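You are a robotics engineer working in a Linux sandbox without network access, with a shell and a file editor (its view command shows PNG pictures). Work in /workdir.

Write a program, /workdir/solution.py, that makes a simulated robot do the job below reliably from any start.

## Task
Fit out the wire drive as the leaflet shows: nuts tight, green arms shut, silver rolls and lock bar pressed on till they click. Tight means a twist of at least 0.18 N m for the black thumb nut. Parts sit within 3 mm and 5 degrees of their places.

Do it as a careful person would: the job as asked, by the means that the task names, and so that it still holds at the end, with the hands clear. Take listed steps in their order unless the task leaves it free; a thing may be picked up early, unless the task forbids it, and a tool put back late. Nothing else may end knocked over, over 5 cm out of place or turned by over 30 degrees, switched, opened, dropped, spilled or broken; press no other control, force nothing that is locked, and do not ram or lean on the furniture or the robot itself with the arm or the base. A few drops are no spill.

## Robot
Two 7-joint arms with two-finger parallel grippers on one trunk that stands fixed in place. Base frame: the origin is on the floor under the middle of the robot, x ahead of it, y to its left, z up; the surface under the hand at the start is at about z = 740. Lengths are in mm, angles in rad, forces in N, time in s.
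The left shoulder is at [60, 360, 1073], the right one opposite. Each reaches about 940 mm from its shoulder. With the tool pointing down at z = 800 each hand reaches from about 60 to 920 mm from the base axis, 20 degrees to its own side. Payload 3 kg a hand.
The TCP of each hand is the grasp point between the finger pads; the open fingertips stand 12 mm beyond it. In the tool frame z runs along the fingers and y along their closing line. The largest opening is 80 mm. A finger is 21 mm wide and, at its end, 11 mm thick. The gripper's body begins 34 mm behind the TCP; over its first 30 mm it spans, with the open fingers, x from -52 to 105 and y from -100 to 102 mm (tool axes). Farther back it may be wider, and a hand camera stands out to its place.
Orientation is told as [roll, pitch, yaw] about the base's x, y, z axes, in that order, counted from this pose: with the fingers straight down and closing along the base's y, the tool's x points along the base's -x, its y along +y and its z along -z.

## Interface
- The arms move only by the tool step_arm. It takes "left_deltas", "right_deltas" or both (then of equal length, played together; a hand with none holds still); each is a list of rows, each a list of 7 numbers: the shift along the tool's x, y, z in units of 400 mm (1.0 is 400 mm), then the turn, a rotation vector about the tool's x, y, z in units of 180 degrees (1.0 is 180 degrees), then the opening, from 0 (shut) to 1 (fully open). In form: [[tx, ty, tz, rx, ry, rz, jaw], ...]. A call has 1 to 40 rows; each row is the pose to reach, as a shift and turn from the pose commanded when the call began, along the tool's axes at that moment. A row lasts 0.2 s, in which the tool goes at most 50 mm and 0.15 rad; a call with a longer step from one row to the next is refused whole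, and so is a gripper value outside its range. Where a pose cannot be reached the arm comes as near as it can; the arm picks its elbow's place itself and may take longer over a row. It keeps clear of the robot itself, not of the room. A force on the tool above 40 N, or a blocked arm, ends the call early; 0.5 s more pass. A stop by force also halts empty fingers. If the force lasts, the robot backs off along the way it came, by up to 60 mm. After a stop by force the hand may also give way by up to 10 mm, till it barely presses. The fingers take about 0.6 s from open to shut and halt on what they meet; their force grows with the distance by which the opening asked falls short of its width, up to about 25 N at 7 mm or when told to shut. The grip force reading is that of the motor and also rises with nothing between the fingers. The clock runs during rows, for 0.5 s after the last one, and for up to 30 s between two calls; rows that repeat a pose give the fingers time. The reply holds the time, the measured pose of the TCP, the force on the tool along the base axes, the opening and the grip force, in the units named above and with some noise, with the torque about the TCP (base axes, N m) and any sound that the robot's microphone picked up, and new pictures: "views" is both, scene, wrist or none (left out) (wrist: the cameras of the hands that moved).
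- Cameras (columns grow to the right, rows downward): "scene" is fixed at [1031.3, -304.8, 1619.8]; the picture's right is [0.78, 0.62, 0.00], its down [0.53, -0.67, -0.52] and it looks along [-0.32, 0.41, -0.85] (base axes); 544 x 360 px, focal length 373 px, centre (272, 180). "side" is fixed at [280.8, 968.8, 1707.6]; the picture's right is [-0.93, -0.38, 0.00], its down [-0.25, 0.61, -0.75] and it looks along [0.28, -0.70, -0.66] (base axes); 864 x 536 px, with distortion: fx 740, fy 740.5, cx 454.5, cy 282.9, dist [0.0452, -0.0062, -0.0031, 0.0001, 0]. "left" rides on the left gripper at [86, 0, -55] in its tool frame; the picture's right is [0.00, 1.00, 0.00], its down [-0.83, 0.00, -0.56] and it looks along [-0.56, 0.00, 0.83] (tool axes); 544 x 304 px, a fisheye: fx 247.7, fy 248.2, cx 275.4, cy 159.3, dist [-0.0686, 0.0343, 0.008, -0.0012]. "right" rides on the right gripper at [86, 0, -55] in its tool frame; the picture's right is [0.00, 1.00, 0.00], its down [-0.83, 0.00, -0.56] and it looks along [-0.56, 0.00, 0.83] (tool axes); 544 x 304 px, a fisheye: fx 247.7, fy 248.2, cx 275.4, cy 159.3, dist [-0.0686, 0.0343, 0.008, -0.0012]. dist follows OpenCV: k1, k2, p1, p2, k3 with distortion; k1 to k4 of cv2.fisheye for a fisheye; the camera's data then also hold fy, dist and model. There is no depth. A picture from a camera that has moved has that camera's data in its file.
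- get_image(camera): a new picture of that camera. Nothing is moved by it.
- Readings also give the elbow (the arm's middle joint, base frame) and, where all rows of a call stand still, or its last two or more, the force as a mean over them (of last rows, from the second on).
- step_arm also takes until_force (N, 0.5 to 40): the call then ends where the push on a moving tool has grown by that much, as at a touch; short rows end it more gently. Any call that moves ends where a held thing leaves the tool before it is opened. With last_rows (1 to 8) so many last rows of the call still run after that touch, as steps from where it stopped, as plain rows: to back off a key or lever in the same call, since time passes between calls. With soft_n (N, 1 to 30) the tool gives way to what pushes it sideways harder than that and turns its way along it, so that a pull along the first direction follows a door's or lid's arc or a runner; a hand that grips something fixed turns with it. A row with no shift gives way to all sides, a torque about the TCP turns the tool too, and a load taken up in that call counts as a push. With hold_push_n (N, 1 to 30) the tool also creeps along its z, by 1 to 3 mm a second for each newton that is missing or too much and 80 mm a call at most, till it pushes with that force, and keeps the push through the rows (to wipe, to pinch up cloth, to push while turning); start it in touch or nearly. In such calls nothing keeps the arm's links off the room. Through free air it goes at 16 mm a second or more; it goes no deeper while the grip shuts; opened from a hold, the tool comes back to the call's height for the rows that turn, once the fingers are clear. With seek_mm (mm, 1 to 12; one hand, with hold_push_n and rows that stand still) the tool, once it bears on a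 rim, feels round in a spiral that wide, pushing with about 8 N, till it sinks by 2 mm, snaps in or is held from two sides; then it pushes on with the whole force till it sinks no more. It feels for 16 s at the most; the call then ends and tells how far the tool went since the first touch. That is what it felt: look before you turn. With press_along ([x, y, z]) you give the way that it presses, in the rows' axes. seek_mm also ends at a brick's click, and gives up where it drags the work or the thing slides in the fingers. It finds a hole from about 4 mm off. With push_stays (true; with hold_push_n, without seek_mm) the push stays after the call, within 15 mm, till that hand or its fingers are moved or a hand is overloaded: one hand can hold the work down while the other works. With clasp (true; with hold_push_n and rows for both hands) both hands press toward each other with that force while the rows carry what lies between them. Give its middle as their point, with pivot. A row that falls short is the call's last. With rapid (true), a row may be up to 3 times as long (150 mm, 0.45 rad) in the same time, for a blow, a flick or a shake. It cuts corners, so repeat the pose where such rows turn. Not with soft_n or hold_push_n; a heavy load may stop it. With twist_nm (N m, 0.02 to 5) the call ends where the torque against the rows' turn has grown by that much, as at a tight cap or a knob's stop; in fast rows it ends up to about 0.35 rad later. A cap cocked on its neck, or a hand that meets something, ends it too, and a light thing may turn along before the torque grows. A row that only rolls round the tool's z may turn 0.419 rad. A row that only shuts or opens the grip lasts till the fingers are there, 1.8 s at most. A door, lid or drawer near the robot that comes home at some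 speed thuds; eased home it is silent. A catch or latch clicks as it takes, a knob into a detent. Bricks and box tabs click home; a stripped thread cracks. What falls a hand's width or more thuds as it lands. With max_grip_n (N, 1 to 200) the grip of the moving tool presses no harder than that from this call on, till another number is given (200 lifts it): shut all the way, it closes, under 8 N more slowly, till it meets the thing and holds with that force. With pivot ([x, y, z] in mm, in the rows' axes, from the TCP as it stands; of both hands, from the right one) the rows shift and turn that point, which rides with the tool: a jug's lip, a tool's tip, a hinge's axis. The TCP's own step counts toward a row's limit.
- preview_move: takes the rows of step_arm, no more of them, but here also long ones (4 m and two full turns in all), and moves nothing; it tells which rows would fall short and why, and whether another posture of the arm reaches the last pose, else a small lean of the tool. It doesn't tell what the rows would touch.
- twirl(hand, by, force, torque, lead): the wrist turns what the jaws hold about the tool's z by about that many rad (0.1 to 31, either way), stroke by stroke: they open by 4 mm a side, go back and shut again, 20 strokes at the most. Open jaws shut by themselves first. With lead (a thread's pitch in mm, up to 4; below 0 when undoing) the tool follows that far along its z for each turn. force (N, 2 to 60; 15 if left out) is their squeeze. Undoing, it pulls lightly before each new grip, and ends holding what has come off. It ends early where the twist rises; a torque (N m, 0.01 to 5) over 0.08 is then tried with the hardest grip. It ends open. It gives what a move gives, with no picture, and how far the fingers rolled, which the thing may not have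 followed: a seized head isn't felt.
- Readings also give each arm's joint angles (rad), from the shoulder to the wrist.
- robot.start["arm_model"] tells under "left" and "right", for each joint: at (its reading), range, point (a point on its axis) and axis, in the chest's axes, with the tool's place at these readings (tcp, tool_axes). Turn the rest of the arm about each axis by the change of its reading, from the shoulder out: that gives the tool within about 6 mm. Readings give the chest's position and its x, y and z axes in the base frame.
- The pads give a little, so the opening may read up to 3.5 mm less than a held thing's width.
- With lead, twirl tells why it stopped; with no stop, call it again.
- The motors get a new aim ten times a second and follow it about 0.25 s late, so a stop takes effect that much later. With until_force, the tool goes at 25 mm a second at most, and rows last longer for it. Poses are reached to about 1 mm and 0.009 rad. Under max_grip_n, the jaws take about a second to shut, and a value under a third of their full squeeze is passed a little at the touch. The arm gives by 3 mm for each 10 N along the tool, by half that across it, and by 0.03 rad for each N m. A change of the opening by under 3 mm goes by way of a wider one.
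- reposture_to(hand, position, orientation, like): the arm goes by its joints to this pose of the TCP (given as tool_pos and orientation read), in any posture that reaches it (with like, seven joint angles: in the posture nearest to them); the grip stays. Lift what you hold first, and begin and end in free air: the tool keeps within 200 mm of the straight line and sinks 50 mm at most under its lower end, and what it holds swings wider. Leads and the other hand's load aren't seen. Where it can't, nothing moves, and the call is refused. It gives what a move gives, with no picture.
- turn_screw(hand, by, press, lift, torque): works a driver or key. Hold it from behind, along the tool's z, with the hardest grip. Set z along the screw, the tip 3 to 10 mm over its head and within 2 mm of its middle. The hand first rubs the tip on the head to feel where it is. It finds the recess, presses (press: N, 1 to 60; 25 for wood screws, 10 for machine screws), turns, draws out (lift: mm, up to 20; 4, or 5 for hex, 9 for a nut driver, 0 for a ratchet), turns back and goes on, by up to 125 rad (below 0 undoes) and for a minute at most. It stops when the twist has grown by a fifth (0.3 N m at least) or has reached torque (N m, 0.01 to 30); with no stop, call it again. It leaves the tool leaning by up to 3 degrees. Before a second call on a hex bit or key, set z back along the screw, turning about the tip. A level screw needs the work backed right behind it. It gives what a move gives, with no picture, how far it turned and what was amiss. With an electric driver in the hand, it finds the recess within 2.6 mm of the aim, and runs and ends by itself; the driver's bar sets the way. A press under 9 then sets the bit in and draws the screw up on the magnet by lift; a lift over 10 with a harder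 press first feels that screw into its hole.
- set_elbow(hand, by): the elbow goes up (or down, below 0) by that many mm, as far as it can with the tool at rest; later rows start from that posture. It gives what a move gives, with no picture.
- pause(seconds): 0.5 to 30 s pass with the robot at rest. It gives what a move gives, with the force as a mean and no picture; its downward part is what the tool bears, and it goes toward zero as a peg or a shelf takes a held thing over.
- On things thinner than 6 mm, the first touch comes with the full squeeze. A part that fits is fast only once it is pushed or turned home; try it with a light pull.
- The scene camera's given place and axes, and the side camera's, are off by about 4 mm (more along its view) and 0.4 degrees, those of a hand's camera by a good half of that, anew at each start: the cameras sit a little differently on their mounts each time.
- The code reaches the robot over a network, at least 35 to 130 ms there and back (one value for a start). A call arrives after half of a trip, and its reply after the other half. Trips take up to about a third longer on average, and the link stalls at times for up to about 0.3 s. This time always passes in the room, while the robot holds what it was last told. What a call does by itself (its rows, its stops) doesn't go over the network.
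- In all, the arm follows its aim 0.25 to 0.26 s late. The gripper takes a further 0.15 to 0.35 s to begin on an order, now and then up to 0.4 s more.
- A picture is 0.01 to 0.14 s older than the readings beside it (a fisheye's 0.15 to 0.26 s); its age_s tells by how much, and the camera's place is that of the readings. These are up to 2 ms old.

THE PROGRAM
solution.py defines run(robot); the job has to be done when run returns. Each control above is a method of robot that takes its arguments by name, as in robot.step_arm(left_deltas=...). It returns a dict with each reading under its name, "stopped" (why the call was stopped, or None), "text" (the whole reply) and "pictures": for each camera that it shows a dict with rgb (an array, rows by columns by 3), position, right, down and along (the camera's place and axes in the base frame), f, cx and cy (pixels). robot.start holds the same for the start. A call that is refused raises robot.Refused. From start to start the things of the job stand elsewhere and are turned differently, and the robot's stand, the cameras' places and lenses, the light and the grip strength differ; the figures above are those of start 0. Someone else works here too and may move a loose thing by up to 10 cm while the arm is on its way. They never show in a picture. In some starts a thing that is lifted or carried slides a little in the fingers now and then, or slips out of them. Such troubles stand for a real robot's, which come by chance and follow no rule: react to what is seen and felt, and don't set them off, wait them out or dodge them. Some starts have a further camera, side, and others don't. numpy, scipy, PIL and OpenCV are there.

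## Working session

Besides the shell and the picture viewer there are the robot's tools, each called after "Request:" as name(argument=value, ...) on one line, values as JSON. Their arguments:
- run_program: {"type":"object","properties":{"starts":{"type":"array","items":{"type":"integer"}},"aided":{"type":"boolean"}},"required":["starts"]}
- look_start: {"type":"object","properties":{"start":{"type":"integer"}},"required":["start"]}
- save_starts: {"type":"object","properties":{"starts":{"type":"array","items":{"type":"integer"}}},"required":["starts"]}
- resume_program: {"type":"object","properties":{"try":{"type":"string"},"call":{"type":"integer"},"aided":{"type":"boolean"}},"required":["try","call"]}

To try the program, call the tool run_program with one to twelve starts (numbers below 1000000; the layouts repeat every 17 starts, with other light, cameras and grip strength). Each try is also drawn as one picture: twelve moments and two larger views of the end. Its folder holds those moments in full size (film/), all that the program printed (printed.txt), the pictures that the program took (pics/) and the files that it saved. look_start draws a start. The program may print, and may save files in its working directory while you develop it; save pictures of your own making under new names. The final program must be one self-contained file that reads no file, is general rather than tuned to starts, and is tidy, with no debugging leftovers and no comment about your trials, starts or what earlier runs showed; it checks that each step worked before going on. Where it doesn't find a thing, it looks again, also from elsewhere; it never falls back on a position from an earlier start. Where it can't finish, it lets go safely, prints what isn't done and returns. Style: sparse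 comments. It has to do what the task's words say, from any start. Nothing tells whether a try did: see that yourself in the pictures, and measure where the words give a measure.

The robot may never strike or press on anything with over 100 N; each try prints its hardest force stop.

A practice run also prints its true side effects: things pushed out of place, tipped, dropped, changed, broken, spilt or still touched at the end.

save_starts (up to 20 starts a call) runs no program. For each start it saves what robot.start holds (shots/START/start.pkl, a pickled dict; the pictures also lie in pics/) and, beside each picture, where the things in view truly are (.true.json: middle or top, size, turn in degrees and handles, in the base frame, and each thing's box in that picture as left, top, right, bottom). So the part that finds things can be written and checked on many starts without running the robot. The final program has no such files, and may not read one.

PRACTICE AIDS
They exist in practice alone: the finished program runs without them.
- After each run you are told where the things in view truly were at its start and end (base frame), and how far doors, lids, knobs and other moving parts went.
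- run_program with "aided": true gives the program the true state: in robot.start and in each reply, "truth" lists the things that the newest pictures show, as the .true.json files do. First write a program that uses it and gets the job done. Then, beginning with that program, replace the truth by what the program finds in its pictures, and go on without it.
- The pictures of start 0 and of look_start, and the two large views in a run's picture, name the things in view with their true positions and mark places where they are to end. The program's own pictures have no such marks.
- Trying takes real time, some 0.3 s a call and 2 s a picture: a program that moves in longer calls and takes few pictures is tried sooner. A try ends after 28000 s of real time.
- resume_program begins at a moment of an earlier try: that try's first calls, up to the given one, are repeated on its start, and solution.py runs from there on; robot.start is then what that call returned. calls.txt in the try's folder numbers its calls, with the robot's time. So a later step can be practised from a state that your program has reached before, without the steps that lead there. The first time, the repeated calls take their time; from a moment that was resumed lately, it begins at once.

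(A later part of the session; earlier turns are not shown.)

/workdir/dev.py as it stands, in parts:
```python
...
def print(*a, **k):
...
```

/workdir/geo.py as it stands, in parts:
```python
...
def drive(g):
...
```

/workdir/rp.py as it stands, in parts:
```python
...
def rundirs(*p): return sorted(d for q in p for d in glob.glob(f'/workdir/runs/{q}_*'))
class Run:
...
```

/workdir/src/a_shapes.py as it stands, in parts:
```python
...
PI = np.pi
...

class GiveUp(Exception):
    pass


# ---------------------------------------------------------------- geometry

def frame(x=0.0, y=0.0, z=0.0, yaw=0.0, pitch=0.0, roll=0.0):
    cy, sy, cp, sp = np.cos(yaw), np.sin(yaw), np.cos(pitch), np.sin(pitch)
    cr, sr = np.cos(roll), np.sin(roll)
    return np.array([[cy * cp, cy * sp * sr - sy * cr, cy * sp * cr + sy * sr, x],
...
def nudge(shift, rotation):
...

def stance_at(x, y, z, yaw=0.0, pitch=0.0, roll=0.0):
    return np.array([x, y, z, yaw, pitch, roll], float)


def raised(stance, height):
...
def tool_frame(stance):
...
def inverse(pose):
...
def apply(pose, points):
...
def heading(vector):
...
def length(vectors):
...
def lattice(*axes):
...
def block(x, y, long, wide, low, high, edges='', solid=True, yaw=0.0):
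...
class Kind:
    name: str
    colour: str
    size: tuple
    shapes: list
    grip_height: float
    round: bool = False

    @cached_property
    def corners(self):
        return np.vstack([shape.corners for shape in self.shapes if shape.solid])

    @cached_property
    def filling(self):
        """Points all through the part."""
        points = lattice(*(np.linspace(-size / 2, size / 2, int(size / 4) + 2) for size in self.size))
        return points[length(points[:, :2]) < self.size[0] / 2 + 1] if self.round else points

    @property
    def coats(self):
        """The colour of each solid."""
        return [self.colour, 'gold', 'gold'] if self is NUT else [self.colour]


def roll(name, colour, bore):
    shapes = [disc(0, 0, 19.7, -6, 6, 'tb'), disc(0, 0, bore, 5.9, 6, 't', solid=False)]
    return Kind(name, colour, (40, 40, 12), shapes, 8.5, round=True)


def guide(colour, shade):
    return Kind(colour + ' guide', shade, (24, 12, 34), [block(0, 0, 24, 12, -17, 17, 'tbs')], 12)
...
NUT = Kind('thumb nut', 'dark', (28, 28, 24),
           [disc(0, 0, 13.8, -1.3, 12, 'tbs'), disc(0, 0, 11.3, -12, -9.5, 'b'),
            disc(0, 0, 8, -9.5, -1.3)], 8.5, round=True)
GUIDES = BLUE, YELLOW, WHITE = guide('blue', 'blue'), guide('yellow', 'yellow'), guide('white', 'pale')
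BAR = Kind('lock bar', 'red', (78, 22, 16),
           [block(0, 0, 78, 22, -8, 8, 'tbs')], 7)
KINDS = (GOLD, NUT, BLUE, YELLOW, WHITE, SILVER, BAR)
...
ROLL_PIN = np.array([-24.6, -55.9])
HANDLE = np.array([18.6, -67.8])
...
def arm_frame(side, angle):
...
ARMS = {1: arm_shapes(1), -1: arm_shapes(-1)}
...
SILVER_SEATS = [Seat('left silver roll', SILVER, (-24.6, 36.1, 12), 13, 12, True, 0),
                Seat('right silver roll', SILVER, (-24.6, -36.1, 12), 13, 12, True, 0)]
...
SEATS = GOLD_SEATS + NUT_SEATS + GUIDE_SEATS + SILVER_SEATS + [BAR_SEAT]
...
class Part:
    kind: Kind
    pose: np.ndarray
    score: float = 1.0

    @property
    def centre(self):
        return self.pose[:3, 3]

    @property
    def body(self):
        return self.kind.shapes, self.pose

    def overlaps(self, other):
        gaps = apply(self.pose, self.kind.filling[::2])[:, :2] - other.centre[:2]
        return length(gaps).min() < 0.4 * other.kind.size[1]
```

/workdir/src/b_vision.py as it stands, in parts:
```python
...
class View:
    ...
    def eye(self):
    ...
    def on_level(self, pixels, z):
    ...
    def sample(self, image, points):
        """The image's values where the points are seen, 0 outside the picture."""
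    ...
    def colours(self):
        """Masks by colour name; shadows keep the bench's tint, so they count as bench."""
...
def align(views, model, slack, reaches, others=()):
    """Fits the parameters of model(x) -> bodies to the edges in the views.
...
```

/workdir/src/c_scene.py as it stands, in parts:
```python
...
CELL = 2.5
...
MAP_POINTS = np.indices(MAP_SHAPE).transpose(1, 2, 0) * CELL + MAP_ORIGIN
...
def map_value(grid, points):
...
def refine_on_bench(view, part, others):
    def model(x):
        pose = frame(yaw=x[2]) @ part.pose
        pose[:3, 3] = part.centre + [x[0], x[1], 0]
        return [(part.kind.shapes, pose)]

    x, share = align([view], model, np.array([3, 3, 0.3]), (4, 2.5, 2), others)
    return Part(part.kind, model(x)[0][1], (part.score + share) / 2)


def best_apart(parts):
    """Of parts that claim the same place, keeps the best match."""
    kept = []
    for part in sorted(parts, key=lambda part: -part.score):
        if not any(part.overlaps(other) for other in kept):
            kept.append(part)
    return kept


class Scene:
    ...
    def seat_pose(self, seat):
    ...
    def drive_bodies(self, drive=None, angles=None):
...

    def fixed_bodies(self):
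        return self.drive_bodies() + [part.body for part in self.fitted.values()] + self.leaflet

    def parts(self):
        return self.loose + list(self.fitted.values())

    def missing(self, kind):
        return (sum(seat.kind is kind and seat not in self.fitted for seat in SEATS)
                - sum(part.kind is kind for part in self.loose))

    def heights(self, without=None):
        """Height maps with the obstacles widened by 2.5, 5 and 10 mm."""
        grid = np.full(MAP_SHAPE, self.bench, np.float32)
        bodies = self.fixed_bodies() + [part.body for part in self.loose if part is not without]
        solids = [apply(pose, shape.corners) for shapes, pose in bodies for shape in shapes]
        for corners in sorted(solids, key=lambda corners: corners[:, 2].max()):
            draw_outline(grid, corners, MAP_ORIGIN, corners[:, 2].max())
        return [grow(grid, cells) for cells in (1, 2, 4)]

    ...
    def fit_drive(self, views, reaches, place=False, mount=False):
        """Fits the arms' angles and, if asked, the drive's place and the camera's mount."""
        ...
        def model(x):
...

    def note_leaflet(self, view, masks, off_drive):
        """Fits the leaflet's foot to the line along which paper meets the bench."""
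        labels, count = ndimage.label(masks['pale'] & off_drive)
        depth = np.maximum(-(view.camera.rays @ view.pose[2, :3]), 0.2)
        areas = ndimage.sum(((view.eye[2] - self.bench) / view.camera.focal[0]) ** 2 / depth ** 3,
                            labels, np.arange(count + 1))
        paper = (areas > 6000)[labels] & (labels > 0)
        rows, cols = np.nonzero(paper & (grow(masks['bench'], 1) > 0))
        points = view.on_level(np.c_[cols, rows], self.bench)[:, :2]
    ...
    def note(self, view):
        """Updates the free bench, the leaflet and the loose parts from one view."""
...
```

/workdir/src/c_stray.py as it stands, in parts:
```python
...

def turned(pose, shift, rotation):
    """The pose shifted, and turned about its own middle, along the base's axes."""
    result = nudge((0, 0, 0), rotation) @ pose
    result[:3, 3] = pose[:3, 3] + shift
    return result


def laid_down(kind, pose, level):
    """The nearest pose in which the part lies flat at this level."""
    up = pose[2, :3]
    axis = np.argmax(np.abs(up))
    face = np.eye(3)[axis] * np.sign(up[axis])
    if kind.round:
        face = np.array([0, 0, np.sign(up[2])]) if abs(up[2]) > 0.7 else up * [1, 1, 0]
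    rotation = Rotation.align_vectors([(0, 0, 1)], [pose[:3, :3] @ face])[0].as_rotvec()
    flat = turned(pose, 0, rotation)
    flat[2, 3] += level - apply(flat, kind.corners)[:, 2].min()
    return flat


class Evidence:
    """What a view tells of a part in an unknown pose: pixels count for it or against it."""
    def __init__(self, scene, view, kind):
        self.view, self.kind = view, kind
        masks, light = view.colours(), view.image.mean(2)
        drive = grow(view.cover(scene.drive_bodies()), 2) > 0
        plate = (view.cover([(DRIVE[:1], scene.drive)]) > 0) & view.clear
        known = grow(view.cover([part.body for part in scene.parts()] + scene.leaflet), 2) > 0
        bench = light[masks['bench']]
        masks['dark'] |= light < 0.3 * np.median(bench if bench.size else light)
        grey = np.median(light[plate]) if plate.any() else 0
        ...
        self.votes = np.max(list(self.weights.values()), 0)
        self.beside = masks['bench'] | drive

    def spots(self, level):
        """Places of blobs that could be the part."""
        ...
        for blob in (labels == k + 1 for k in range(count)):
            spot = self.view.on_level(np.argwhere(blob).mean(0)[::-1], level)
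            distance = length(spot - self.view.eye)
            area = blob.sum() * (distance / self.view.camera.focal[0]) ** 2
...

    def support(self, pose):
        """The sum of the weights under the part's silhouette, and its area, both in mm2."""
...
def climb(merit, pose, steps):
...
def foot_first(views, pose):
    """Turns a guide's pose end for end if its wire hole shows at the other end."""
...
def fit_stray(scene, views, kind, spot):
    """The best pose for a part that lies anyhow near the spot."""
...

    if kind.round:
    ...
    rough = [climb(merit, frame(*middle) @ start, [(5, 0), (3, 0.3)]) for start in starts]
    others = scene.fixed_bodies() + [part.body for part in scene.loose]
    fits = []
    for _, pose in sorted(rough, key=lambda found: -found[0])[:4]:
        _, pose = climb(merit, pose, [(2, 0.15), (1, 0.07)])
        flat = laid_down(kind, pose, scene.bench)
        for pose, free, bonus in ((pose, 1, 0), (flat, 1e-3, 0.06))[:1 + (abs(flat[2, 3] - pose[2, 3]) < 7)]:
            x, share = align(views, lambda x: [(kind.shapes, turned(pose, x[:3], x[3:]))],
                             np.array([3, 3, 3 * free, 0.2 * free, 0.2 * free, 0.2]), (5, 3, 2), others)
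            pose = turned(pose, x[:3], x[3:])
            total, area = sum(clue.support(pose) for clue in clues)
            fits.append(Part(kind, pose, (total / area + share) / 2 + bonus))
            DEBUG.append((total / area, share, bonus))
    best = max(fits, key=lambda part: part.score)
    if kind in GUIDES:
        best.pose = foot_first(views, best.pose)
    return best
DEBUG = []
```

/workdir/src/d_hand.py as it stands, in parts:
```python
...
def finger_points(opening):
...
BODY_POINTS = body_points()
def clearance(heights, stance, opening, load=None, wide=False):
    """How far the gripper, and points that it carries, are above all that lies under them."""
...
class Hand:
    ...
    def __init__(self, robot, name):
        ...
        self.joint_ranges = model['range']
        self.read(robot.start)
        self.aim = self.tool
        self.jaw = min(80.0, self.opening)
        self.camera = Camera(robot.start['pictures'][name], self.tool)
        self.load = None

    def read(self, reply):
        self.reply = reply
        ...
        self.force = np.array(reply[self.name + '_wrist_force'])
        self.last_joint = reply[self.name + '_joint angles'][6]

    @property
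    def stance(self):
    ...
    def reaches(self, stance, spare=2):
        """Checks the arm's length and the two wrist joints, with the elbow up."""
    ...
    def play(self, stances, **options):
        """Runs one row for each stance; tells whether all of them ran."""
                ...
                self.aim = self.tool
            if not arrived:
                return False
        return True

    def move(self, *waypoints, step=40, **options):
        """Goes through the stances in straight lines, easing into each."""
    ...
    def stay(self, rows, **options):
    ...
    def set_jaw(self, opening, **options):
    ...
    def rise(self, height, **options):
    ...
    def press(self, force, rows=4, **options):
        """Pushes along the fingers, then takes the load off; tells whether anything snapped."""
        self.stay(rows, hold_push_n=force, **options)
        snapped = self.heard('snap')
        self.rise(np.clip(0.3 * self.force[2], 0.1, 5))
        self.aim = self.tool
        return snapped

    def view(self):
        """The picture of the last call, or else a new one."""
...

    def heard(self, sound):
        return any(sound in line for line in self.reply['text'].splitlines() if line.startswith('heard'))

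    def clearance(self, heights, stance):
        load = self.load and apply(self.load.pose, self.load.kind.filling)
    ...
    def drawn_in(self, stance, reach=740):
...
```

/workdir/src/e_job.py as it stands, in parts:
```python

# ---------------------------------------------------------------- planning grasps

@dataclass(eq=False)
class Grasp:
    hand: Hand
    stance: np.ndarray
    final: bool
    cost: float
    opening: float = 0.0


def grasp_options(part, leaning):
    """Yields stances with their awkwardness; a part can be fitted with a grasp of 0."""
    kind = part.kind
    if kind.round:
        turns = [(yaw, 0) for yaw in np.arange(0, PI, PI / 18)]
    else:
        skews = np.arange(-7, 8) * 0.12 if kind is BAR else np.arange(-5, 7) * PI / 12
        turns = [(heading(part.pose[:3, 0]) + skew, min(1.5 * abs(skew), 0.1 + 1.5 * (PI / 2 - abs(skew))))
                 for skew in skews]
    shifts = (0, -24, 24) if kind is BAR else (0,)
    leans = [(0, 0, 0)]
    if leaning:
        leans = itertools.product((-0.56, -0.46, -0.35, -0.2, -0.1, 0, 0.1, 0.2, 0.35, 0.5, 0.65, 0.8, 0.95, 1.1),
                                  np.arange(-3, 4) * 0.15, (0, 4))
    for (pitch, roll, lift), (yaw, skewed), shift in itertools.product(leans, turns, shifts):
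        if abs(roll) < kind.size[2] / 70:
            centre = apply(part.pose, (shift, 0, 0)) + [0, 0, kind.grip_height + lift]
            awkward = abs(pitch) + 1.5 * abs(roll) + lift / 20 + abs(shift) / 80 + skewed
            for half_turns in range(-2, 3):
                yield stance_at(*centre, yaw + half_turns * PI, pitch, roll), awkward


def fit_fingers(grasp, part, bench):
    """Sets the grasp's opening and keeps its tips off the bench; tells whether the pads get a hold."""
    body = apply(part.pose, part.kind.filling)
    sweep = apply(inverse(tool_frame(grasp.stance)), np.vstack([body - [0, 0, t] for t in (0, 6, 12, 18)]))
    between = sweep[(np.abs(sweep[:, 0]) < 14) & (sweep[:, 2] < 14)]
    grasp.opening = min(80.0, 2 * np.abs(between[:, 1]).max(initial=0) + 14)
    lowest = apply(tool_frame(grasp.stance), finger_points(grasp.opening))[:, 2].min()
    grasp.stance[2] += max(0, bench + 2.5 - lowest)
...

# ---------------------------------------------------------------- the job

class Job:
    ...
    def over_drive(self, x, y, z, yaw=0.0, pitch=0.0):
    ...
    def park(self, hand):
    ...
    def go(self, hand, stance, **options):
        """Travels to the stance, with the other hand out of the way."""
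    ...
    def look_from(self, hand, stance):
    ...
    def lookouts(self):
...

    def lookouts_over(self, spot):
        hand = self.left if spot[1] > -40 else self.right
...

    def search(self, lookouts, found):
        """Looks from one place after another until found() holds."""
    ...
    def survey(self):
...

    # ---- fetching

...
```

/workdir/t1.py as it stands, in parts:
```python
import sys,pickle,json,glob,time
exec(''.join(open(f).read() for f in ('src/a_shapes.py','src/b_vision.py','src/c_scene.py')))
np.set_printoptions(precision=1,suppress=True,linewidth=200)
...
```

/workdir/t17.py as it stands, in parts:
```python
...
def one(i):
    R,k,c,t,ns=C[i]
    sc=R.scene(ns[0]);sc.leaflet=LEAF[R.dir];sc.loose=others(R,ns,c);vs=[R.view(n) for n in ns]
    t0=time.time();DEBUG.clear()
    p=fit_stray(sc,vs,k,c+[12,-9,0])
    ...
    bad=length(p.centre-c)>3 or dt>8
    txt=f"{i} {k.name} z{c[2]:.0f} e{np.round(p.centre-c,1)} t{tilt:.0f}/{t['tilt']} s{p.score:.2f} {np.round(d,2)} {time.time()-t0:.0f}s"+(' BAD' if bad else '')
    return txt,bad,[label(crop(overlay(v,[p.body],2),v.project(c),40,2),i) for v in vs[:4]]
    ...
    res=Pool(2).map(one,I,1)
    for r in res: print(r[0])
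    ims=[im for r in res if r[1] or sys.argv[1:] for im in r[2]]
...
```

```bash
cd /workdir && cp -r src old/src_before_recovery && python3 - <<'E'
def edit(p,*pairs):
    s=open(p).read()
    for a,b in pairs:
        assert s.count(a)==1,(p,a,s.count(a))
        s=s.replace(a,b)
    open(p,'w').write(s)

edit('src/a_shapes.py',
('''class GiveUp(Exception):
    pass
''','''class GiveUp(Exception):
    pass


class Dropped(Exception):
    def __init__(self, kind, start, end):
        super().__init__(kind.name)
        self.kind, self.way = kind, np.linspace(start, end, 1 + int(length(end - start) / 70))
'''),
('''def stance_at(''','''def turned(pose, shift, rotation=(0, 0, 0)):
    """The pose shifted, and turned about its own origin, along the outer axes."""
    result = nudge((0, 0, 0), rotation) @ pose
    result[:3, 3] = pose[:3, 3] + shift
    return result


def turn_between(start, end):
    return Rotation.align_vectors([end], [start])[0].as_rotvec()


def stance_at('''),
('''    round: bool = False

''','''    round: bool = False
    reversible: bool = False

'''),
('''    @property
    def coats(self):
        """The colour of each solid."""
        return [self.colour, 'gold', 'gold'] if self is NUT else [self.colour]
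''','''    @cached_property
    def core(self):
        """What the pads can bear on, as seen along their closing line."""
        rim = self.shapes[0]
        return lattice((0,), (0,), np.linspace(rim.low, rim.high, 9)) if self.round else self.filling

    @property
    def coats(self):
        """The colour of each solid."""
        return [self.colour, 'gold', 'gold'] if self is NUT else [self.colour]

    def attitude(self, up):
        """From the upward direction in the part's axes: quarter turns short of upright, and tilt."""
        x, y, z = np.moveaxis(np.abs(up), -1, 0)
        side = np.hypot(x, y) if self.round else np.maximum(x, y)
        standing = 2 * ((up[..., 2] < 0) & (not self.reversible))
        lying = 1 + ((y > x) & (self is BAR))
        return np.where(z > side, standing, lying), np.arccos(np.clip(np.maximum(z, side), 0, 1))
'''),
("shapes, 8.5, round=True)\n\n\ndef guide","shapes, 8.5, round=True, reversible=True)\n\n\ndef guide"),
('''BAR = Kind('lock bar', 'red', (78, 22, 16),
           [block(0, 0, 78, 22, -8, 8, 'tbs')], 7)''','''BAR = Kind('lock bar', 'red', (78, 22, 16), [block(0, 0, 78, 22, -8, 8, 'tbs')], 7, reversible=True)'''),
('''    score: float = 1.0

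    @property
    def centre''','''    score: float = 1.0
    tumbled: bool = False

    @property
    def upright(self):
        turns, tilt = self.kind.attitude(self.pose[2, :3])
        return turns == 0 and tilt < 0.06

    @property
    def centre'''),
('''        gaps = apply(self.pose, self.kind.filling[::2])[:, :2] - other.centre[:2]
        return length(gaps).min() < 0.4 * other.kind.size[1]
''','''        own, theirs = apply(self.pose, self.kind.filling), apply(other.pose, other.kind.corners)
        level = (own[:, 2] > theirs[:, 2].min() + 3) & (own[:, 2] < theirs[:, 2].max() - 3)
        return (length(own[level, :2] - other.centre[:2]) < 0.4 * other.kind.size[1]).any()
'''),
)

edit('src/c_scene.py',
('''    def model(x):
        pose = frame(yaw=x[2]) @ part.pose
        pose[:3, 3] = part.centre + [x[0], x[1], 0]
        return [(part.kind.shapes, pose)]

    x, share = align([view], model, np.array([3, 3, 0.3]), (4, 2.5, 2), others)
    return Part(part.kind, model(x)[0][1], (part.score + share) / 2)
''','''    pose, share = align_part([view], part.kind, part.pose, (3, 3, 0, 0, 0, 0.3), others, (4, 2.5, 2))
    return Part(part.kind, pose, (part.score + share) / 2)
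'''),
("key=lambda part: -part.score):\n        if not any","key=lambda part: -part.score - part.tumbled):\n        if not any"),
('''        bodies = self.fixed_bodies() + [part.body for part in self.loose if part is not without]
        solids = [apply(pose, shape.corners) for shapes, pose in bodies for shape in shapes]''',
'''        solids = [apply(pose, shape.corners) for shapes, pose in self.bodies(without) for shape in shapes]'''),
('''    def fixed_bodies(self):
        return self.drive_bodies() + [part.body for part in self.fitted.values()] + self.leaflet

''',''),
('''    def missing(self, kind):''','''    def bodies(self, without=None):
        return self.drive_bodies() + self.leaflet + [part.body for part in self.parts() if part is not without]

    def missing(self, kind):'''),
)
s=open('src/b_vision.py').read()
s+='''

def align_part(views, kind, pose, slack, others, reaches=(5, 3, 2), axes=np.eye(3)):
    """Fits one part; slack gives its play along and about the axes. Returns pose and share."""
    free = np.flatnonzero(slack)

    def placed(x):
        return turned(pose, *(x @ np.eye(6)[free]).reshape(2, 3) @ axes.T)

    x, share = align(views, lambda x: [(kind.shapes, placed(x))], np.array(slack, float)[free], reaches, others)
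    return placed(x), share
'''
open('src/b_vision.py','w').write(s)

s=open('src/c_stray.py').read()
a=s.index('def turned(');b=s.index('def laid_down')
s=s[:a]+s[b:]
s=s.replace('''    rotation = Rotation.align_vectors([(0, 0, 1)], [pose[:3, :3] @ face])[0].as_rotvec()
    flat = turned(pose, 0, rotation)
''','''    flat = turned(pose, 0, turn_between(pose[:3, :3] @ face, (0, 0, 1)))
''')
a=s.index("    others = scene.fixed_bodies()")
s=s[:a]+'''    fits = []
    for _, pose in sorted(rough, key=lambda found: -found[0])[:4]:
        _, pose = climb(merit, pose, [(2, 0.15), (1, 0.07)])
        guesses = [(pose, (3, 3, 3, 0.2, 0.2, 0.2), 0)]
        for level in (scene.bench, scene.drive[2, 3]):
            flat = laid_down(kind, pose, level)
            if abs(flat[2, 3] - pose[2, 3]) < 7:
                guesses.append((flat, (3, 3, 0, 0, 0, 0.2), 0.06))
        for guess, slack, bonus in guesses:
            fitted, share = align_part(views, kind, guess, slack, scene.bodies())
            total, area = sum(clue.support(fitted) for clue in clues)
            fits.append(Part(kind, fitted, (total / max(area, 1) + share) / 2 + bonus, tumbled=True))
    best = max(fits, key=lambda part: part.score)
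    if kind in GUIDES:
        best.pose = foot_first(views, best.pose)
    elif kind.reversible and best.pose[2, 2] < 0:
        best.pose = best.pose @ frame(roll=PI)
    return best


def fit_load(view, load, others):
    """Finds how far a held part has slid along the fingers; returns its pose in the tool and the share."""
    fits = []
    for slide in (0, -3, 3, -6, 6, 9):
        guess = view.tool @ frame(z=slide) @ load.pose
        pose, share = align_part([view], load.kind, guess, (0.7, 0.7, 3, 0, 0.04, 0), others,
                                 axes=view.tool[:3, :3])
        fits.append((inverse(view.tool) @ pose, share - 0.005 * abs(slide)))
    return max(fits, key=lambda fit: fit[1])
'''
open('src/c_stray.py','w').write(s)

edit('src/d_hand.py',
('''        self.read(robot.start)
        self.aim = self.tool
''','''        self.sounds = ''
        self.read(robot.start)
        self.aim = self.tool
'''),
('''        self.load = None

''','''        self.load = self.lifted_at = None

'''),
('''        self.last_joint = reply[self.name + '_joint angles'][6]
''','''        self.last_joint = reply[self.name + '_joint angles'][6]
        self.sounds += ''.join(line for line in reply.get('text', '').splitlines() if line.startswith('heard'))
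'''),
('''            if not arrived:
                return False
''','''            if self.load and self.opening < 6:
                kind, self.load = self.load.kind, None
                raise Dropped(kind, self.lifted_at, self.tool[:3, 3])
            if not arrived:
                return False
'''),
('''        """Pushes along the fingers, then takes the load off; tells whether anything snapped."""
        self.stay(rows, hold_push_n=force, **options)
        snapped = self.heard('snap')
        self.rise(np.clip(0.3 * self.force[2], 0.1, 5))
        self.aim = self.tool
        return snapped
''','''        """Pushes along the fingers, then takes the strain off."""
        self.stay(rows, hold_push_n=force, **options)
        self.rise(np.clip(0.3 * self.force[2], 0.1, 5), views='wrist')
        self.aim = self.tool
'''),
('''    def heard(self, sound):
        return any(sound in line for line in self.reply['text'].splitlines() if line.startswith('heard'))

''',''),
)
E
python3 - <<'E'
s=open('/workdir/src/e_job.py').read()
head='''

# ---------------------------------------------------------------- planning grasps

LANDING_PITCHES = np.arange(-0.9, 1.2, 0.025)
LANDING_UPS = np.array([tool_frame(stance_at(0, 0, 0, 0, pitch))[2, :3] for pitch in LANDING_PITCHES])
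LANDING_FLOORS = (LANDING_UPS @ np.vstack([finger_points(0), BODY_POINTS]).T).min(1)


@dataclass(eq=False)
class Grasp:
    hand: Hand
    stance: np.ndarray
    final: bool
    cost: float
    opening: float = 0.0


def squared(part, closing, width=None):
    """The part's pose once pads closing along this line have turned it square, and that turn."""
    local = closing @ part.pose[:3, :3]
    axis = np.argmax(np.abs(local)) if width is None else np.argmin(np.abs(np.subtract(part.kind.size, width)))
    normal = local * [1, 1, 0] if part.kind.round else np.eye(3)[axis] * np.copysign(1, local[axis])
    turn = turn_between(part.pose[:3, :3] @ (normal + 1e-9), closing)
    return turned(part.pose, 0, turn), length(turn)


def landing(kind, held):
    """How a held part is best set down: what it then lacks of upright, the pitch and the TCP's height."""
    heights = -(LANDING_UPS @ apply(held, kind.corners).T).min(1)
    turns, tilts = kind.attitude(LANDING_UPS @ held[:3, :3])
    lacks = turns + 3.5 * tilts + 5 * np.maximum(1.3 - LANDING_FLOORS - heights, 0)
    best = np.argmin(lacks)
    return lacks[best], LANDING_PITCHES[best], heights[best]


def upright_options(part, leaning):
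    """Yields stances with their awkwardness; a part can be fitted from a grasp of 0."""
    kind = part.kind
    if kind.round:
        turns = [(yaw, 0) for yaw in np.arange(0, PI, PI / 18)]
    else:
        skews = np.arange(-7, 8) * 0.12 if kind is BAR else np.arange(-5, 7) * PI / 12
        turns = [(heading(part.pose[:3, 0]) + skew, min(1.5 * abs(skew), 0.1 + 1.5 * (PI / 2 - abs(skew))))
                 for skew in skews]
    shifts = (0, -24, 24) if kind is BAR else (0,)
    leans = [(0, 0, 0)]
    if leaning:
        leans = itertools.product((-0.56, -0.46, -0.35, -0.2, -0.1, 0, 0.1, 0.2, 0.35, 0.5, 0.65, 0.8, 0.95, 1.1),
                                  np.arange(-3, 4) * 0.15, (0, 4))
    for (pitch, roll, lift), (yaw, skewed), shift in itertools.product(leans, turns, shifts):
        if abs(roll) < kind.size[2] / 70:
            centre = apply(part.pose, (shift, 0, 0)) + [0, 0, kind.grip_height + lift]
            awkward = abs(pitch) + 1.5 * abs(roll) + lift / 20 + abs(shift) / 80 + skewed
            for half_turns in range(-2, 3):
                yield stance_at(*centre, yaw + half_turns * PI, pitch, roll), awkward


def tipped_options(part, bench):
    """Yields stances for a part that isn't upright; leaning the other way to set it down rights it."""
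    kind = part.kind
    first = heading(max(part.pose[:3, :3].T[2 * kind.round:], key=lambda axis: length(axis[:2])))
    for yaw in first + np.arange(0, 2 * PI, PI / 12):
        forward, closing, _ = frame(yaw=yaw)[:3, :3].T
        pose, skew = squared(part, closing)
        if skew > 0.55:
            continue
        core = apply(pose, kind.core)
        aside = max(np.ptp(core @ forward) / 2 - 9, 6)
        for pitch, shift, lift in itertools.product(LANDING_PITCHES[::4], (0, -aside, aside), (-8, -2, 4)):
            stance = stance_at(*(core.mean(0) + shift * forward)[:2], core[:, 2].max() + lift, yaw, pitch)
            stance[2] = max(stance[2], bench + 2.5 + 12 * np.cos(pitch) + 10.5 * abs(np.sin(pitch)))
            held = inverse(tool_frame(stance)) @ pose
            x, _, z = apply(held, kind.core).T
            padded = np.c_[x, z][(np.abs(x) < 9.5) & (np.abs(z - 1.5) < 9.5)]
            hold = length(np.ptp(padded, axis=0)) if len(padded) else 0
            if hold > 6 and apply(held, kind.corners)[:, 2].min() > -19:
                awkward = 1 + 2 * landing(kind, held)[0] + 1.5 * skew + 0.1 * abs(pitch) - min(hold, 15) / 30
                for whole_turns in (-2, -1, 0):
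                    yield stance + stance_at(0, 0, 0, 2 * PI * whole_turns), awkward


def fit_fingers(grasp, part, bench):
    """Sets the grasp's opening and keeps its tips off the bench; tells whether the pads get a hold."""
    body = apply(part.pose, part.kind.filling)
    sweep = apply(inverse(tool_frame(grasp.stance)), np.vstack([body - [0, 0, t] for t in (0, 6, 12, 18)]))
    between = sweep[(np.abs(sweep[:, 0]) < 14) & (sweep[:, 2] < 14)]
    grasp.opening = min(80.0, 2 * np.abs(between[:, 1]).max(initial=0) + 14)
    lowest = apply(tool_frame(grasp.stance), finger_points(grasp.opening))[:, 2].min()
    grasp.stance[2] += max(0, bench + 2.5 - lowest)
    tips = apply(tool_frame(grasp.stance), lattice((0,), np.array([-0.5, 0.5]) * part.kind.size[1], (12,)))
    return grasp.opening < 80 and (tips[:, 2].max() < body[:, 2].max() - 4.5 or not part.upright)


'''
a=s.index('# ---------------------------------------------------------------- the job')
b=s.index('    def lookouts_over')
c=s.index('    def search(')
d=s.index('    # ---- fetching')
mid=s[a:b]+'''    def lookouts_over(self, spot, height=150):
        hand = self.left if spot[1] > -40 else self.right
        stances = [stance_at(*spot[:2], self.scene.bench + height, hand.side * yaw) for yaw in (0, -1.4, -2.8, 1.3)]
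        return [(hand, hand.drawn_in(stance, 770)) for stance in stances]

'''+s[c:d]
tail='''    def examine(self, kind, spot, expected=None):
        """Looks at a spot from all round; returns the part that lies there, in whatever pose."""
        scene = self.scene
        height = map_value(scene.heights(without=expected)[2], spot) - scene.bench + 55 + 0.6 * max(kind.size)
        views = []
        for hand, stance in self.lookouts_over(spot, height):
            if hand.reaches(stance):
                hand.jaw = 80
                views.append(self.look_from(hand, stance))
        scene.loose = [part for part in scene.loose if part is not expected]
        part = fit_stray(scene, views, kind, spot) if len(views) > 1 else None
        if part and part.score > 0.45:
            scene.loose = best_apart([part] + scene.loose)
            return part
        return None

    def hunt(self, kind, lookouts):
        """Examines whatever has the kind's colour and isn't accounted for; tells whether it found one."""
        tried = []
        for hand, stance in lookouts:
            if hand.reaches(stance):
                for spot in Evidence(self.scene, self.look_from(hand, stance), kind).spots(self.scene):
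                    if all(length(spot - old) > 30 for old in tried):
                        tried.append(spot)
                        if self.examine(kind, spot):
                            return True
        return False

    def find_fallen(self, fall):
        for hand in (self.left, self.right):
            hand.rise(max(self.scene.bench + 160 - hand.stance[2], 0))
            hand.jaw = 80
        near = [lookout for spot in fall.way for lookout in self.lookouts_over(spot, 160)[:2]]
        self.hunt(fall.kind, near + self.lookouts())

    # ---- fetching

    def plan_grasp(self, part, heights, leaning):
        options = []
        stances = upright_options(part, leaning) if part.upright else tipped_options(part, self.scene.bench)
        for stance, awkward in stances:
            for hand in (self.left, self.right):
                final = hand is self.left and awkward == 0
                if -3.8 < hand.side * stance[3] < 2.7 and (final or leaning):
                    cost = awkward + (0 if final else 1) + 0.03 * abs(stance[3] + hand.side * 0.8)
                    options.append(Grasp(hand, stance.copy(), final, cost))
        best = None
        for grasp in sorted(options, key=lambda grasp: grasp.cost):
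            if best and grasp.cost >= best.cost:
                break
            if any(grasp.hand is failed.hand and length(grasp.stance[:2] - failed.stance[:2]) < 8
                   and length(grasp.stance[3:] - failed.stance[3:]) < 0.3 for failed in self.failed_grasps):
                continue
            if not (grasp.hand.reaches(grasp.stance) and fit_fingers(grasp, part, self.scene.bench)):
                continue
            for spare, wide, extra in ((0, True, 0), (0, False, 0.2), (6, False, 0.5)):
                if clearance(heights, grasp.stance, grasp.opening - spare, wide=wide) > 1:
                    grasp.opening -= spare
                    grasp.cost += extra
                    best = grasp if not best or grasp.cost < best.cost else best
                    break
        return best

    def grasp_for(self, part):
        heights = self.scene.heights(without=part)
        return part.upright and self.plan_grasp(part, heights, False) or self.plan_grasp(part, heights, True)

    def confirm(self, part, grasp):
        """Looks at the part from close by; returns it anew if it lies where it was last seen."""
        scene = self.scene
        if part.tumbled:
            return self.examine(part.kind, part.centre, expected=part)
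        grasp.hand.jaw = grasp.opening
        hover = raised(grasp.stance, 20)
        hover[:3] -= 45 * tool_frame(hover)[:3, 2]
        around = self.lookouts_over(part.centre)
        for hand, stance in [(grasp.hand, hover)] + around:
            for new in scene.note(self.look_from(hand, stance)):
                if new.overlaps(part) or part.overlaps(new):
                    scene.loose = [old for old in scene.loose if not old.overlaps(new)] + [new]
                    return new if new.kind is part.kind and length(new.centre - part.centre) < 3.5 else None
            if part not in scene.loose:
                break
        scene.loose = [old for old in scene.loose if old is not part]
        self.search(around, lambda: scene.missing(part.kind) <= 0)
        return None

    def fetch(self, kind):
        """Ends with a part of this kind held squarely in the upright left hand."""
        def plans():
            return [(part, grasp) for part in self.scene.loose
                    if part.kind is kind and (grasp := self.grasp_for(part))]

        for _ in range(16):
            choice = plans()
            if not choice:
                self.search(self.lookouts(), plans)
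                choice = plans() or self.hunt(kind, self.lookouts()) and plans()
            if not choice:
                raise GiveUp(f'no {kind.name} was found within reach')
            part = self.confirm(*min(choice, key=lambda plan: (not plan[0].tumbled, plan[1].cost - plan[0].score)))
            grasp = part and self.grasp_for(part)
            if grasp and self.pick(part, grasp):
                if grasp.final:
                    return
                self.set_down(grasp.hand)
        raise GiveUp(f'the {kind.name} could not be picked up')

    def pick(self, part, grasp):
        hand, kind = grasp.hand, part.kind
        hand.jaw = grasp.opening
        top = apply(part.pose, kind.corners)[:, 2].max()
        self.scene.loose.remove(part)
        held = (self.go(hand, raised(grasp.stance, max(20, top + 20 - grasp.stance[2])))
                and hand.move(grasp.stance, step=4, until_force=6))
        if held:
            hand.set_jaw(0, views='wrist')
            low, high = (kind.size[1], kind.size[1] + 2) if grasp.final else (min(kind.size), grasp.opening - 4)
            held = low - 4 < hand.opening < high
        if not held:
            self.failed_grasps.append(grasp)
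            self.scene.loose.append(Part(kind, part.pose, part.score, tumbled=True))
            hand.set_jaw(grasp.opening)
            hand.rise(45)
            return False
        pose = inverse(hand.tool) @ squared(part, hand.tool[:3, 1], hand.opening + 1)[0]
        pose[1, 3] = 0
        hand.load, hand.lifted_at = Part(kind, pose, tumbled=part.tumbled), part.centre
        if part.tumbled:
            hand.rise(15, step=3, until_force=10)
        return True

    def landings(self, hand, heights, tipped):
        """Yields stances that set the load down on bare bench, the most promising first."""
        scene, load = self.scene, hand.load
        bare = ndimage.binary_closing(scene.free, iterations=3) & (heights[0] < scene.bench + 1)
        room = ndimage.distance_transform_edt(bare) * CELL
        spots = MAP_POINTS[::6, ::6][room[::6, ::6] > 30]
        beyond = np.maximum(length(spots - self.left.shoulder[:2]) - (650 if tipped else 765), 0)
        costs = (length(spots - hand.stance[:2]) / (1 + 4 * tipped) + 4 * beyond
                 - np.minimum(map_value(room, spots), 70 + 50 * tipped))
        _, pitch, height = landing(load.kind, load.pose)
        for spot in spots[np.argsort(costs)][:400]:
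            for turn in sorted(np.arange(-8, 9) * 0.4, key=abs):
                stance = stance_at(*spot, scene.bench + height, hand.stance[3] + turn, pitch)
                if (-3.8 < hand.side * stance[3] < 2.7 and hand.reaches(stance)
                        and map_value(room, apply(tool_frame(stance) @ load.pose, load.kind.corners)).min() > 18
                        and clearance(heights, stance, hand.opening + 10, wide=True) > 0):
                    yield stance

    def free_spot(self, hand):
        """A landing from which the part is best picked up again, or else one nearer the left hand."""
        kind, heights = hand.load.kind, self.scene.heights()
        tipped = landing(kind, hand.load.pose)[0] >= 1
        options = []
        for stance in itertools.islice(self.landings(hand, heights, tipped), 10 if tipped else 600):
            placed = Part(kind, laid_down(kind, tool_frame(stance) @ hand.load.pose, self.scene.bench))
            grasp = self.plan_grasp(placed, heights, tipped)
            if grasp and grasp.final:
                return stance
            options.append((grasp.cost if grasp else length(stance[:3] - self.left.shoulder), stance))
        if not options:
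            raise GiveUp(f'there is no room to set the {kind.name} down')
        return min(options, key=lambda option: option[0])[1]

    def set_down(self, hand):
        load, stance = hand.load, self.free_spot(hand)
        self.go(hand, raised(stance, 14))
        hand.move(raised(stance, -5), step=2, until_force=3)
        pose = laid_down(load.kind, hand.tool @ load.pose, self.scene.bench)
        self.release(hand, 10)
        self.scene.loose.append(Part(load.kind, pose, 0.7, load.tumbled))

    def release(self, hand, gap):
        hand.load = None
        hand.set_jaw(hand.opening + gap)
        hand.rise(40, views='wrist')

    # ---- fitting

    def seating_stance(self, seat, yaw):
        """The stance that brings the load to its place; a nut's, to the start of its thread."""
        offset = apply(tool_frame(stance_at(0, 0, 0, yaw)), self.left.load.centre)
        return stance_at(*self.scene.seat_pose(seat)[:3, 3] - offset + [0, 0, 6 * (seat.kind is NUT)], yaw)

    def seating_yaw(self, seat):
        hand = self.left
        yaws = heading(self.scene.drive[:3, 0]) + seat.hand_yaw + np.array([-PI, 0])
        return min(yaws, key=lambda yaw: abs(yaw - hand.stance[3]) - 9 * hand.reaches(self.seating_stance(seat, yaw)))

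    def check_load(self):
        """Allows for a slide of the load in the fingers; tells whether it is still held squarely."""
        load = self.left.load
        pose, share = fit_load(self.left.view(), load, self.scene.bodies())
        print('   LOAD', pose[:3, 3] - load.centre, round(share, 2))
        if share > 0.55 and abs(pose[2, 3] - load.centre[2]) > 2:
            load.pose = frame(z=pose[2, 3] - load.centre[2]) @ load.pose
        return share > 0.45

    def insert(self, seat):
        """Brings the load home; tells whether it got there."""
        hand, yaw = self.left, self.seating_yaw(seat)

        def short():
            return hand.tool[2, 3] - self.seating_stance(seat, yaw)[2] > 2

        self.go(hand, raised(self.seating_stance(seat, yaw), seat.lead_in + 14), views='wrist')
        for _ in range(2):
            if not self.check_load():
                break
            home, hand.sounds = self.seating_stance(seat, yaw), ''
            hand.move(raised(home, -2), step=2.5, until_force=4)
            if short():
                hand.press(5, rows=8)
                self.check_load()
            if short():
                hand.press(max(8, seat.push), seek_mm=4)
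            hand.press(seat.push)
            self.check_load()
            print('   DEPTH', seat.label, hand.tool[:3, 3] - self.seating_stance(seat, yaw)[:3], hand.sounds)
            if not short() and ('snap' in hand.sounds or not seat.clicks):
                return True
            hand.rise(home[2] + seat.lead_in + 6 - hand.stance[2], step=4, until_force=10)
            hand.move(raised(home, seat.lead_in + 6), step=4, until_force=6, views='wrist')
        hand.load.tumbled = True
        return False

    def tighten(self):
        hand, hand.load = self.left, None
        for _ in range(4):
            hand.read(self.robot.twirl(hand=hand.name, by=31, force=15, torque=0.27, lead=1.0))
            hand.aim, hand.jaw = hand.tool, min(80.0, hand.opening)
            if 'torque asked' in (hand.reply['stopped'] or ''):
                return True
            hand.move(stance_at(*hand.stance[:4]))
        return False

    def sits(self, seat):
        """Checks by sight that a part just let go is at its place; if not, notes where it is."""
        scene, home = self.scene, self.scene.seat_pose(seat)
        pose, share = align_part([self.left.view()], seat.kind, home, (1, 1, 3, 0, 0, 0), scene.bodies(), (4, 2.5, 2))
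        print('   SITS', pose[:3, 3] - home[:3, 3], round(share, 2))
        if share < 0.6 or length(pose[:3, 3] - home[:3, 3]) > 2.5:
            part = self.examine(seat.kind, home[:3, 3])
            if not (part and part.upright and length(part.centre - home[:3, 3]) < 3):
                return False
            scene.loose.remove(part)
        scene.fitted[seat] = Part(seat.kind, home)
        if all(other in scene.fitted for other in SEATS if other.kind is seat.kind):
            scene.loose = [part for part in scene.loose if part.kind is not seat.kind]
        return True

    def fit(self, seat):
        for _ in range(6):
            try:
                if seat.clicks:
                    self.shut_arms()
                self.fetch(seat.kind)
                if not self.insert(seat):
                    self.set_down(self.left)
                    continue
                fast = seat.kind is not NUT or self.tighten()
                self.release(self.left, 8)
                if self.sits(seat):
                    if fast:
                        return
                    del self.scene.fitted[seat]
                    break
            except Dropped as fall:
                self.find_fallen(fall)
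        raise GiveUp(f'the {seat.label} would not go on')

    def pusher(self, side, angle, gap=0.0):
        """The stance at which the shut fingertips stand behind an arm's roll pin, or else its handle."""
        bare = SILVER_SEATS[side < 0] not in self.scene.fitted
        post, radius, height = (ROLL_PIN * [1, side], 4, 23) if bare else (HANDLE * [1, side], 8, 30)
        back = heading(side * np.array([-post[1], post[0]]))
        pose = self.scene.drive @ arm_frame(side, angle) @ frame(*post, height, back) @ frame(radius + 10.5 + gap)
        stances = [stance_at(*pose[:3, 3], heading(pose[:3, 0]), pitch) for pitch in np.arange(0, -0.3, -0.02)]
        return next((stance for stance in stances if self.left.reaches(stance, 4)), stances[-1])

    def push_arm(self, side):
        hand, angle = self.left, self.scene.arm_angles[side]
        start = self.pusher(side, angle, gap=5)
        hand.jaw = 0
        self.go(hand, raised(start, 24))
        if hand.move(start, step=4, until_force=6):
            angles = np.r_[np.arange(angle + 0.04, 0.08, -0.05), np.arange(0.08, -0.09, -0.015)]
            hand.play([self.pusher(side, at) for at in angles], until_force=6)
            hand.move(self.pusher(side, 0, gap=4), step=3)
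        hand.rise(40)

    def shut_arms(self):
        """Looks at the arms and pushes them until both are shut."""
        for _ in range(8):
            self.left.jaw = 80
            self.scene.measure_arms(self.look_from(self.left, self.over_drive(-10, 0, 110, -PI / 2)))
            ajar = [side for side, angle in self.scene.arm_angles.items() if abs(angle) > 0.025]
            if not ajar:
                return
            self.push_arm(ajar[0])
        raise GiveUp('an arm would not shut')

    def do(self):
        self.survey()
        for seat in SEATS:
            self.fit(seat)
        self.look_from(self.left, self.over_drive(-40, 0, 130))
        self.park(self.left)


def run(robot):
    job = Job(robot)
    try:
        job.do()
    except (GiveUp, robot.Refused) as reason:
        print('Not finished:', reason)
'''
open('/workdir/src/e_job.py','w').write(head+mid+tail)
E
cd /workdir; cat base_exp.py; cat t8.py | head -40
```

```text
def true_scene(self, leaflet):
    sc = self.scene; sc.drive = frame(760.2, 50.05, 779.8); sc.bench = 739.8
    sc.loose = [Part(NAMES[t['name']], frame(*t['centre'], np.radians(t['yaw']))) for t in _things(self.robot.start) if t['name'] in NAMES]
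    x, y, yaw = leaflet
    sc.leaflet = [([block(96 + 0.05 * z, 0, 193 - 0.7 * z, 420, z, z + 12) for z in range(0, 265, 12)], frame(x, y, 740, np.radians(yaw + 90)) @ frame(-96))]
    sc.free[125:280, 150:500] = True
def preview(hand, stances):
    rows = []
    prev = hand.stance; path = []
    for st in stances:
        n = int(np.ceil(max(length(st[3:] - prev[3:]) / 0.5, 1)))
        path += list(np.linspace(prev, st, n + 1)[1:]); prev = st
    for st in path:
        step = inverse(hand.aim) @ tool_frame(st)
        rows.append(np.r_[step[:3, 3] / 400, rotation_vector(step) / PI, 1].tolist())
    o = hand.robot.r.preview_move(**{hand.name + '_deltas': rows})
    return o, len(rows)
from rp import *
ims=[]
for d in rundirs('016','017'):
    R=Run(d);job=job_from(R);sc=job.scene
    for kind in KINDS:
      for part in [p for p in sc.loose if p.kind is kind]:
        t=time.time();g=job.grasp_for(part)
        if not g or g.cost>1.5:
            print(d[-2:],kind.name,part.centre[:2],'%.0f'%np.degrees(heading(part.pose[:3,0])),g and (g.hand.name,g.stance,round(g.opening),round(g.cost,2)),'%.1fs'%(time.time()-t))
            if g and g.cost>1.7: ims.append(label(map_img(job,part,[(g.stance,g.opening)],2)[:330],d[-2:]))
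      sc.loose=[p for p in sc.loose if p.kind is not kind]
sheet(ims,2)
```

```bash
cd /workdir && cat > ed.py <<'E'
def edit(p,*pairs):
    p='/workdir/src/'+p if '/' not in p else p
    s=open(p).read()
    for a,b in pairs:
        assert s.count(a)==1,(p,a,s.count(a))
        s=s.replace(a,b)
    open(p,'w').write(s)
E
python3 - <<'E'
from ed import edit
edit('c_scene.py',('''    def note_leaflet(''','''    def measure_arms(self, view):
        green = view.colours()['green']
        spine = np.vstack([np.linspace((0, 0), end, 12) for end in (ROLL_PIN, HANDLE)])

        def cover(side, angle):
            points = np.c_[spine * [1, side], np.full(len(spine), 5.9)]
            return view.sample(green, apply(self.drive @ arm_frame(side, angle), points)).sum()

        angles = np.arange(-0.1, 1.1, 0.02)
        for side in ARMS:
            counts = np.array([cover(side, angle) for angle in angles])
            self.arm_angles[side] = np.median(angles[counts >= counts.max() - 2])
        self.fit_drive([view], (8, 5, 3, 2))

    def note_leaflet('''))
edit('c_stray.py',('''    def spots(self, level):''','''    def spots(self, scene):'''),
('''            spot = self.view.on_level(np.argwhere(blob).mean(0)[::-1], level)
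''','''            level = scene.drive[2, 3] if self.plate[blob].mean() > 0.5 else scene.bench
            spot = self.view.on_level(np.argwhere(blob).mean(0)[::-1], level + 10)
'''),
('''        self.beside = masks['bench'] | drive''','''        self.plate, self.beside = plate, masks['bench'] | drive | known'''))
E
cat > t19.py <<'E'
from rp import *
for d in rundirs('021'):
    R=Run(d);out=[]
    for e in R.log:
        if 'shut_arm>look' in e['where'] or e is R.log[-1] or e is R.log[4]:
            sc=R.scene(e['n']);sc.measure_arms(R.view(e['n']))
            out.append('%d: %.1f %.1f'%(e['n'],*np.degrees(list(sc.arm_angles.values()))))
    print(d[-2:],' | '.join(out))
print([t for t in R.log[-1]['truth'] if 'arm' in t['name']])
E
python3 t19.py; sed -i 's/DEBUG.clear()//; /d=max(DEBUG/d; s/ {np.round(d,2)}//; s/vs=\[R.view(n) for n in ns\]/vs=[R.view(n) for n in ns[:4]]/; s/for r in res: print(r\[0\])/for r in res:\n        if r[1] or float(r[0].split(" s")[-1][:4])<0.6: print(r[0])/' t17.py; OMP_NUM_THREADS=1 OPENBLAS_NUM_THREADS=1 timeout 570 python3 t17.py
```

```text
34 6: 45.1 45.3 | 152: -0.3 44.7 | 160: -0.2 -0.0 | 309: 28.6 28.6
35 6: 45.2 44.9 | 152: -0.1 45.0 | 161: 0.0 -0.0 | 222: 0.5 0.4
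36 6: 45.2 44.9 | 145: -0.0 44.9 | 153: 0.1 0.0 | 215: 1.1 1.2
37 6: 45.2 45.3 | 138: 0.4 45.5 | 146: 0.5 -0.4 | 211: 0.7 0.4
38 6: 45.0 44.9 | 130: 0.1 45.3 | 137: 0.7 0.0 | 271: 28.6 28.6
39 6: 45.2 45.1 | 153: 0.1 45.2 | 163: 0.2 0.2 | 238: 1.0 0.6
40 6: 45.2 45.0 | 176: -0.0 45.1 | 183: 0.1 0.0 | 235: -0.1 -0.5
41 6: 45.2 44.8 | 130: -0.0 45.0 | 141: 0.0 -0.1 | 277: 28.6 28.6
42 6: 45.1 45.1 | 141: 0.1 45.4 | 149: 0.2 0.2 | 267: 28.6 28.6
43 6: 45.1 45.2 | 152: -0.1 44.5 | 162: 0.1 0.2 | 283: 28.6 28.6
44 6: 44.9 45.1 | 57: 44.7 17.6
45 6: 45.6 44.8 | 137: 0.1 45.2 | 144: -0.1 -0.2 | 238: -0.0 0.1
[{'name': 'left pressure arm', 'centre': [759.0, 100.0, 787.0], 'handles': [[779.0, 74.0, 798.0]], 'moves': 'turns', 'axis': [0.0, 0.0, 1.0], 'pivot': [760.0, 142.0, 784.0], 'now': 0.2, 'shut_open': [0.0, 45.0]}, {'name': 'right pressure arm', 'centre': [759.0, 0.0, 787.0], 'handles': [[780.0, 26.0, 798.0]], 'moves': 'turns', 'axis': [0.0, 0.0, -1.0], 'pivot': [760.0, -42.0, 784.0], 'now': 0.7, 'shut_open': [0.0, 45.0]}]
14 silver roll z790 e[ 19.  18. -27.] t66/168 s0.29 2s BAD
16 thumb nut z776 e[ 0.6  0.1 -0.2] t1/0 s0.57 8s
18 white guide z797 e[-1.1  6.5 -0.8] t180/0 s0.45 4s BAD
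21 silver roll z786 e[ 4.3  4.9 -7.7] t64/180 s0.31 3s BAD
25 white guide z757 e[0.3 0.2 2. ] t0/0 s0.53 5s
34 yellow guide z769 e[0.1 0.1 0.3] t0/0 s0.56 5s
37 silver roll z786 e[-0.3 -0.1  0.6] t0/180 s0.56 3s
47 blue guide z757 e[-0.1 -0.2 -0.5] t0/0 s0.57 5s
```

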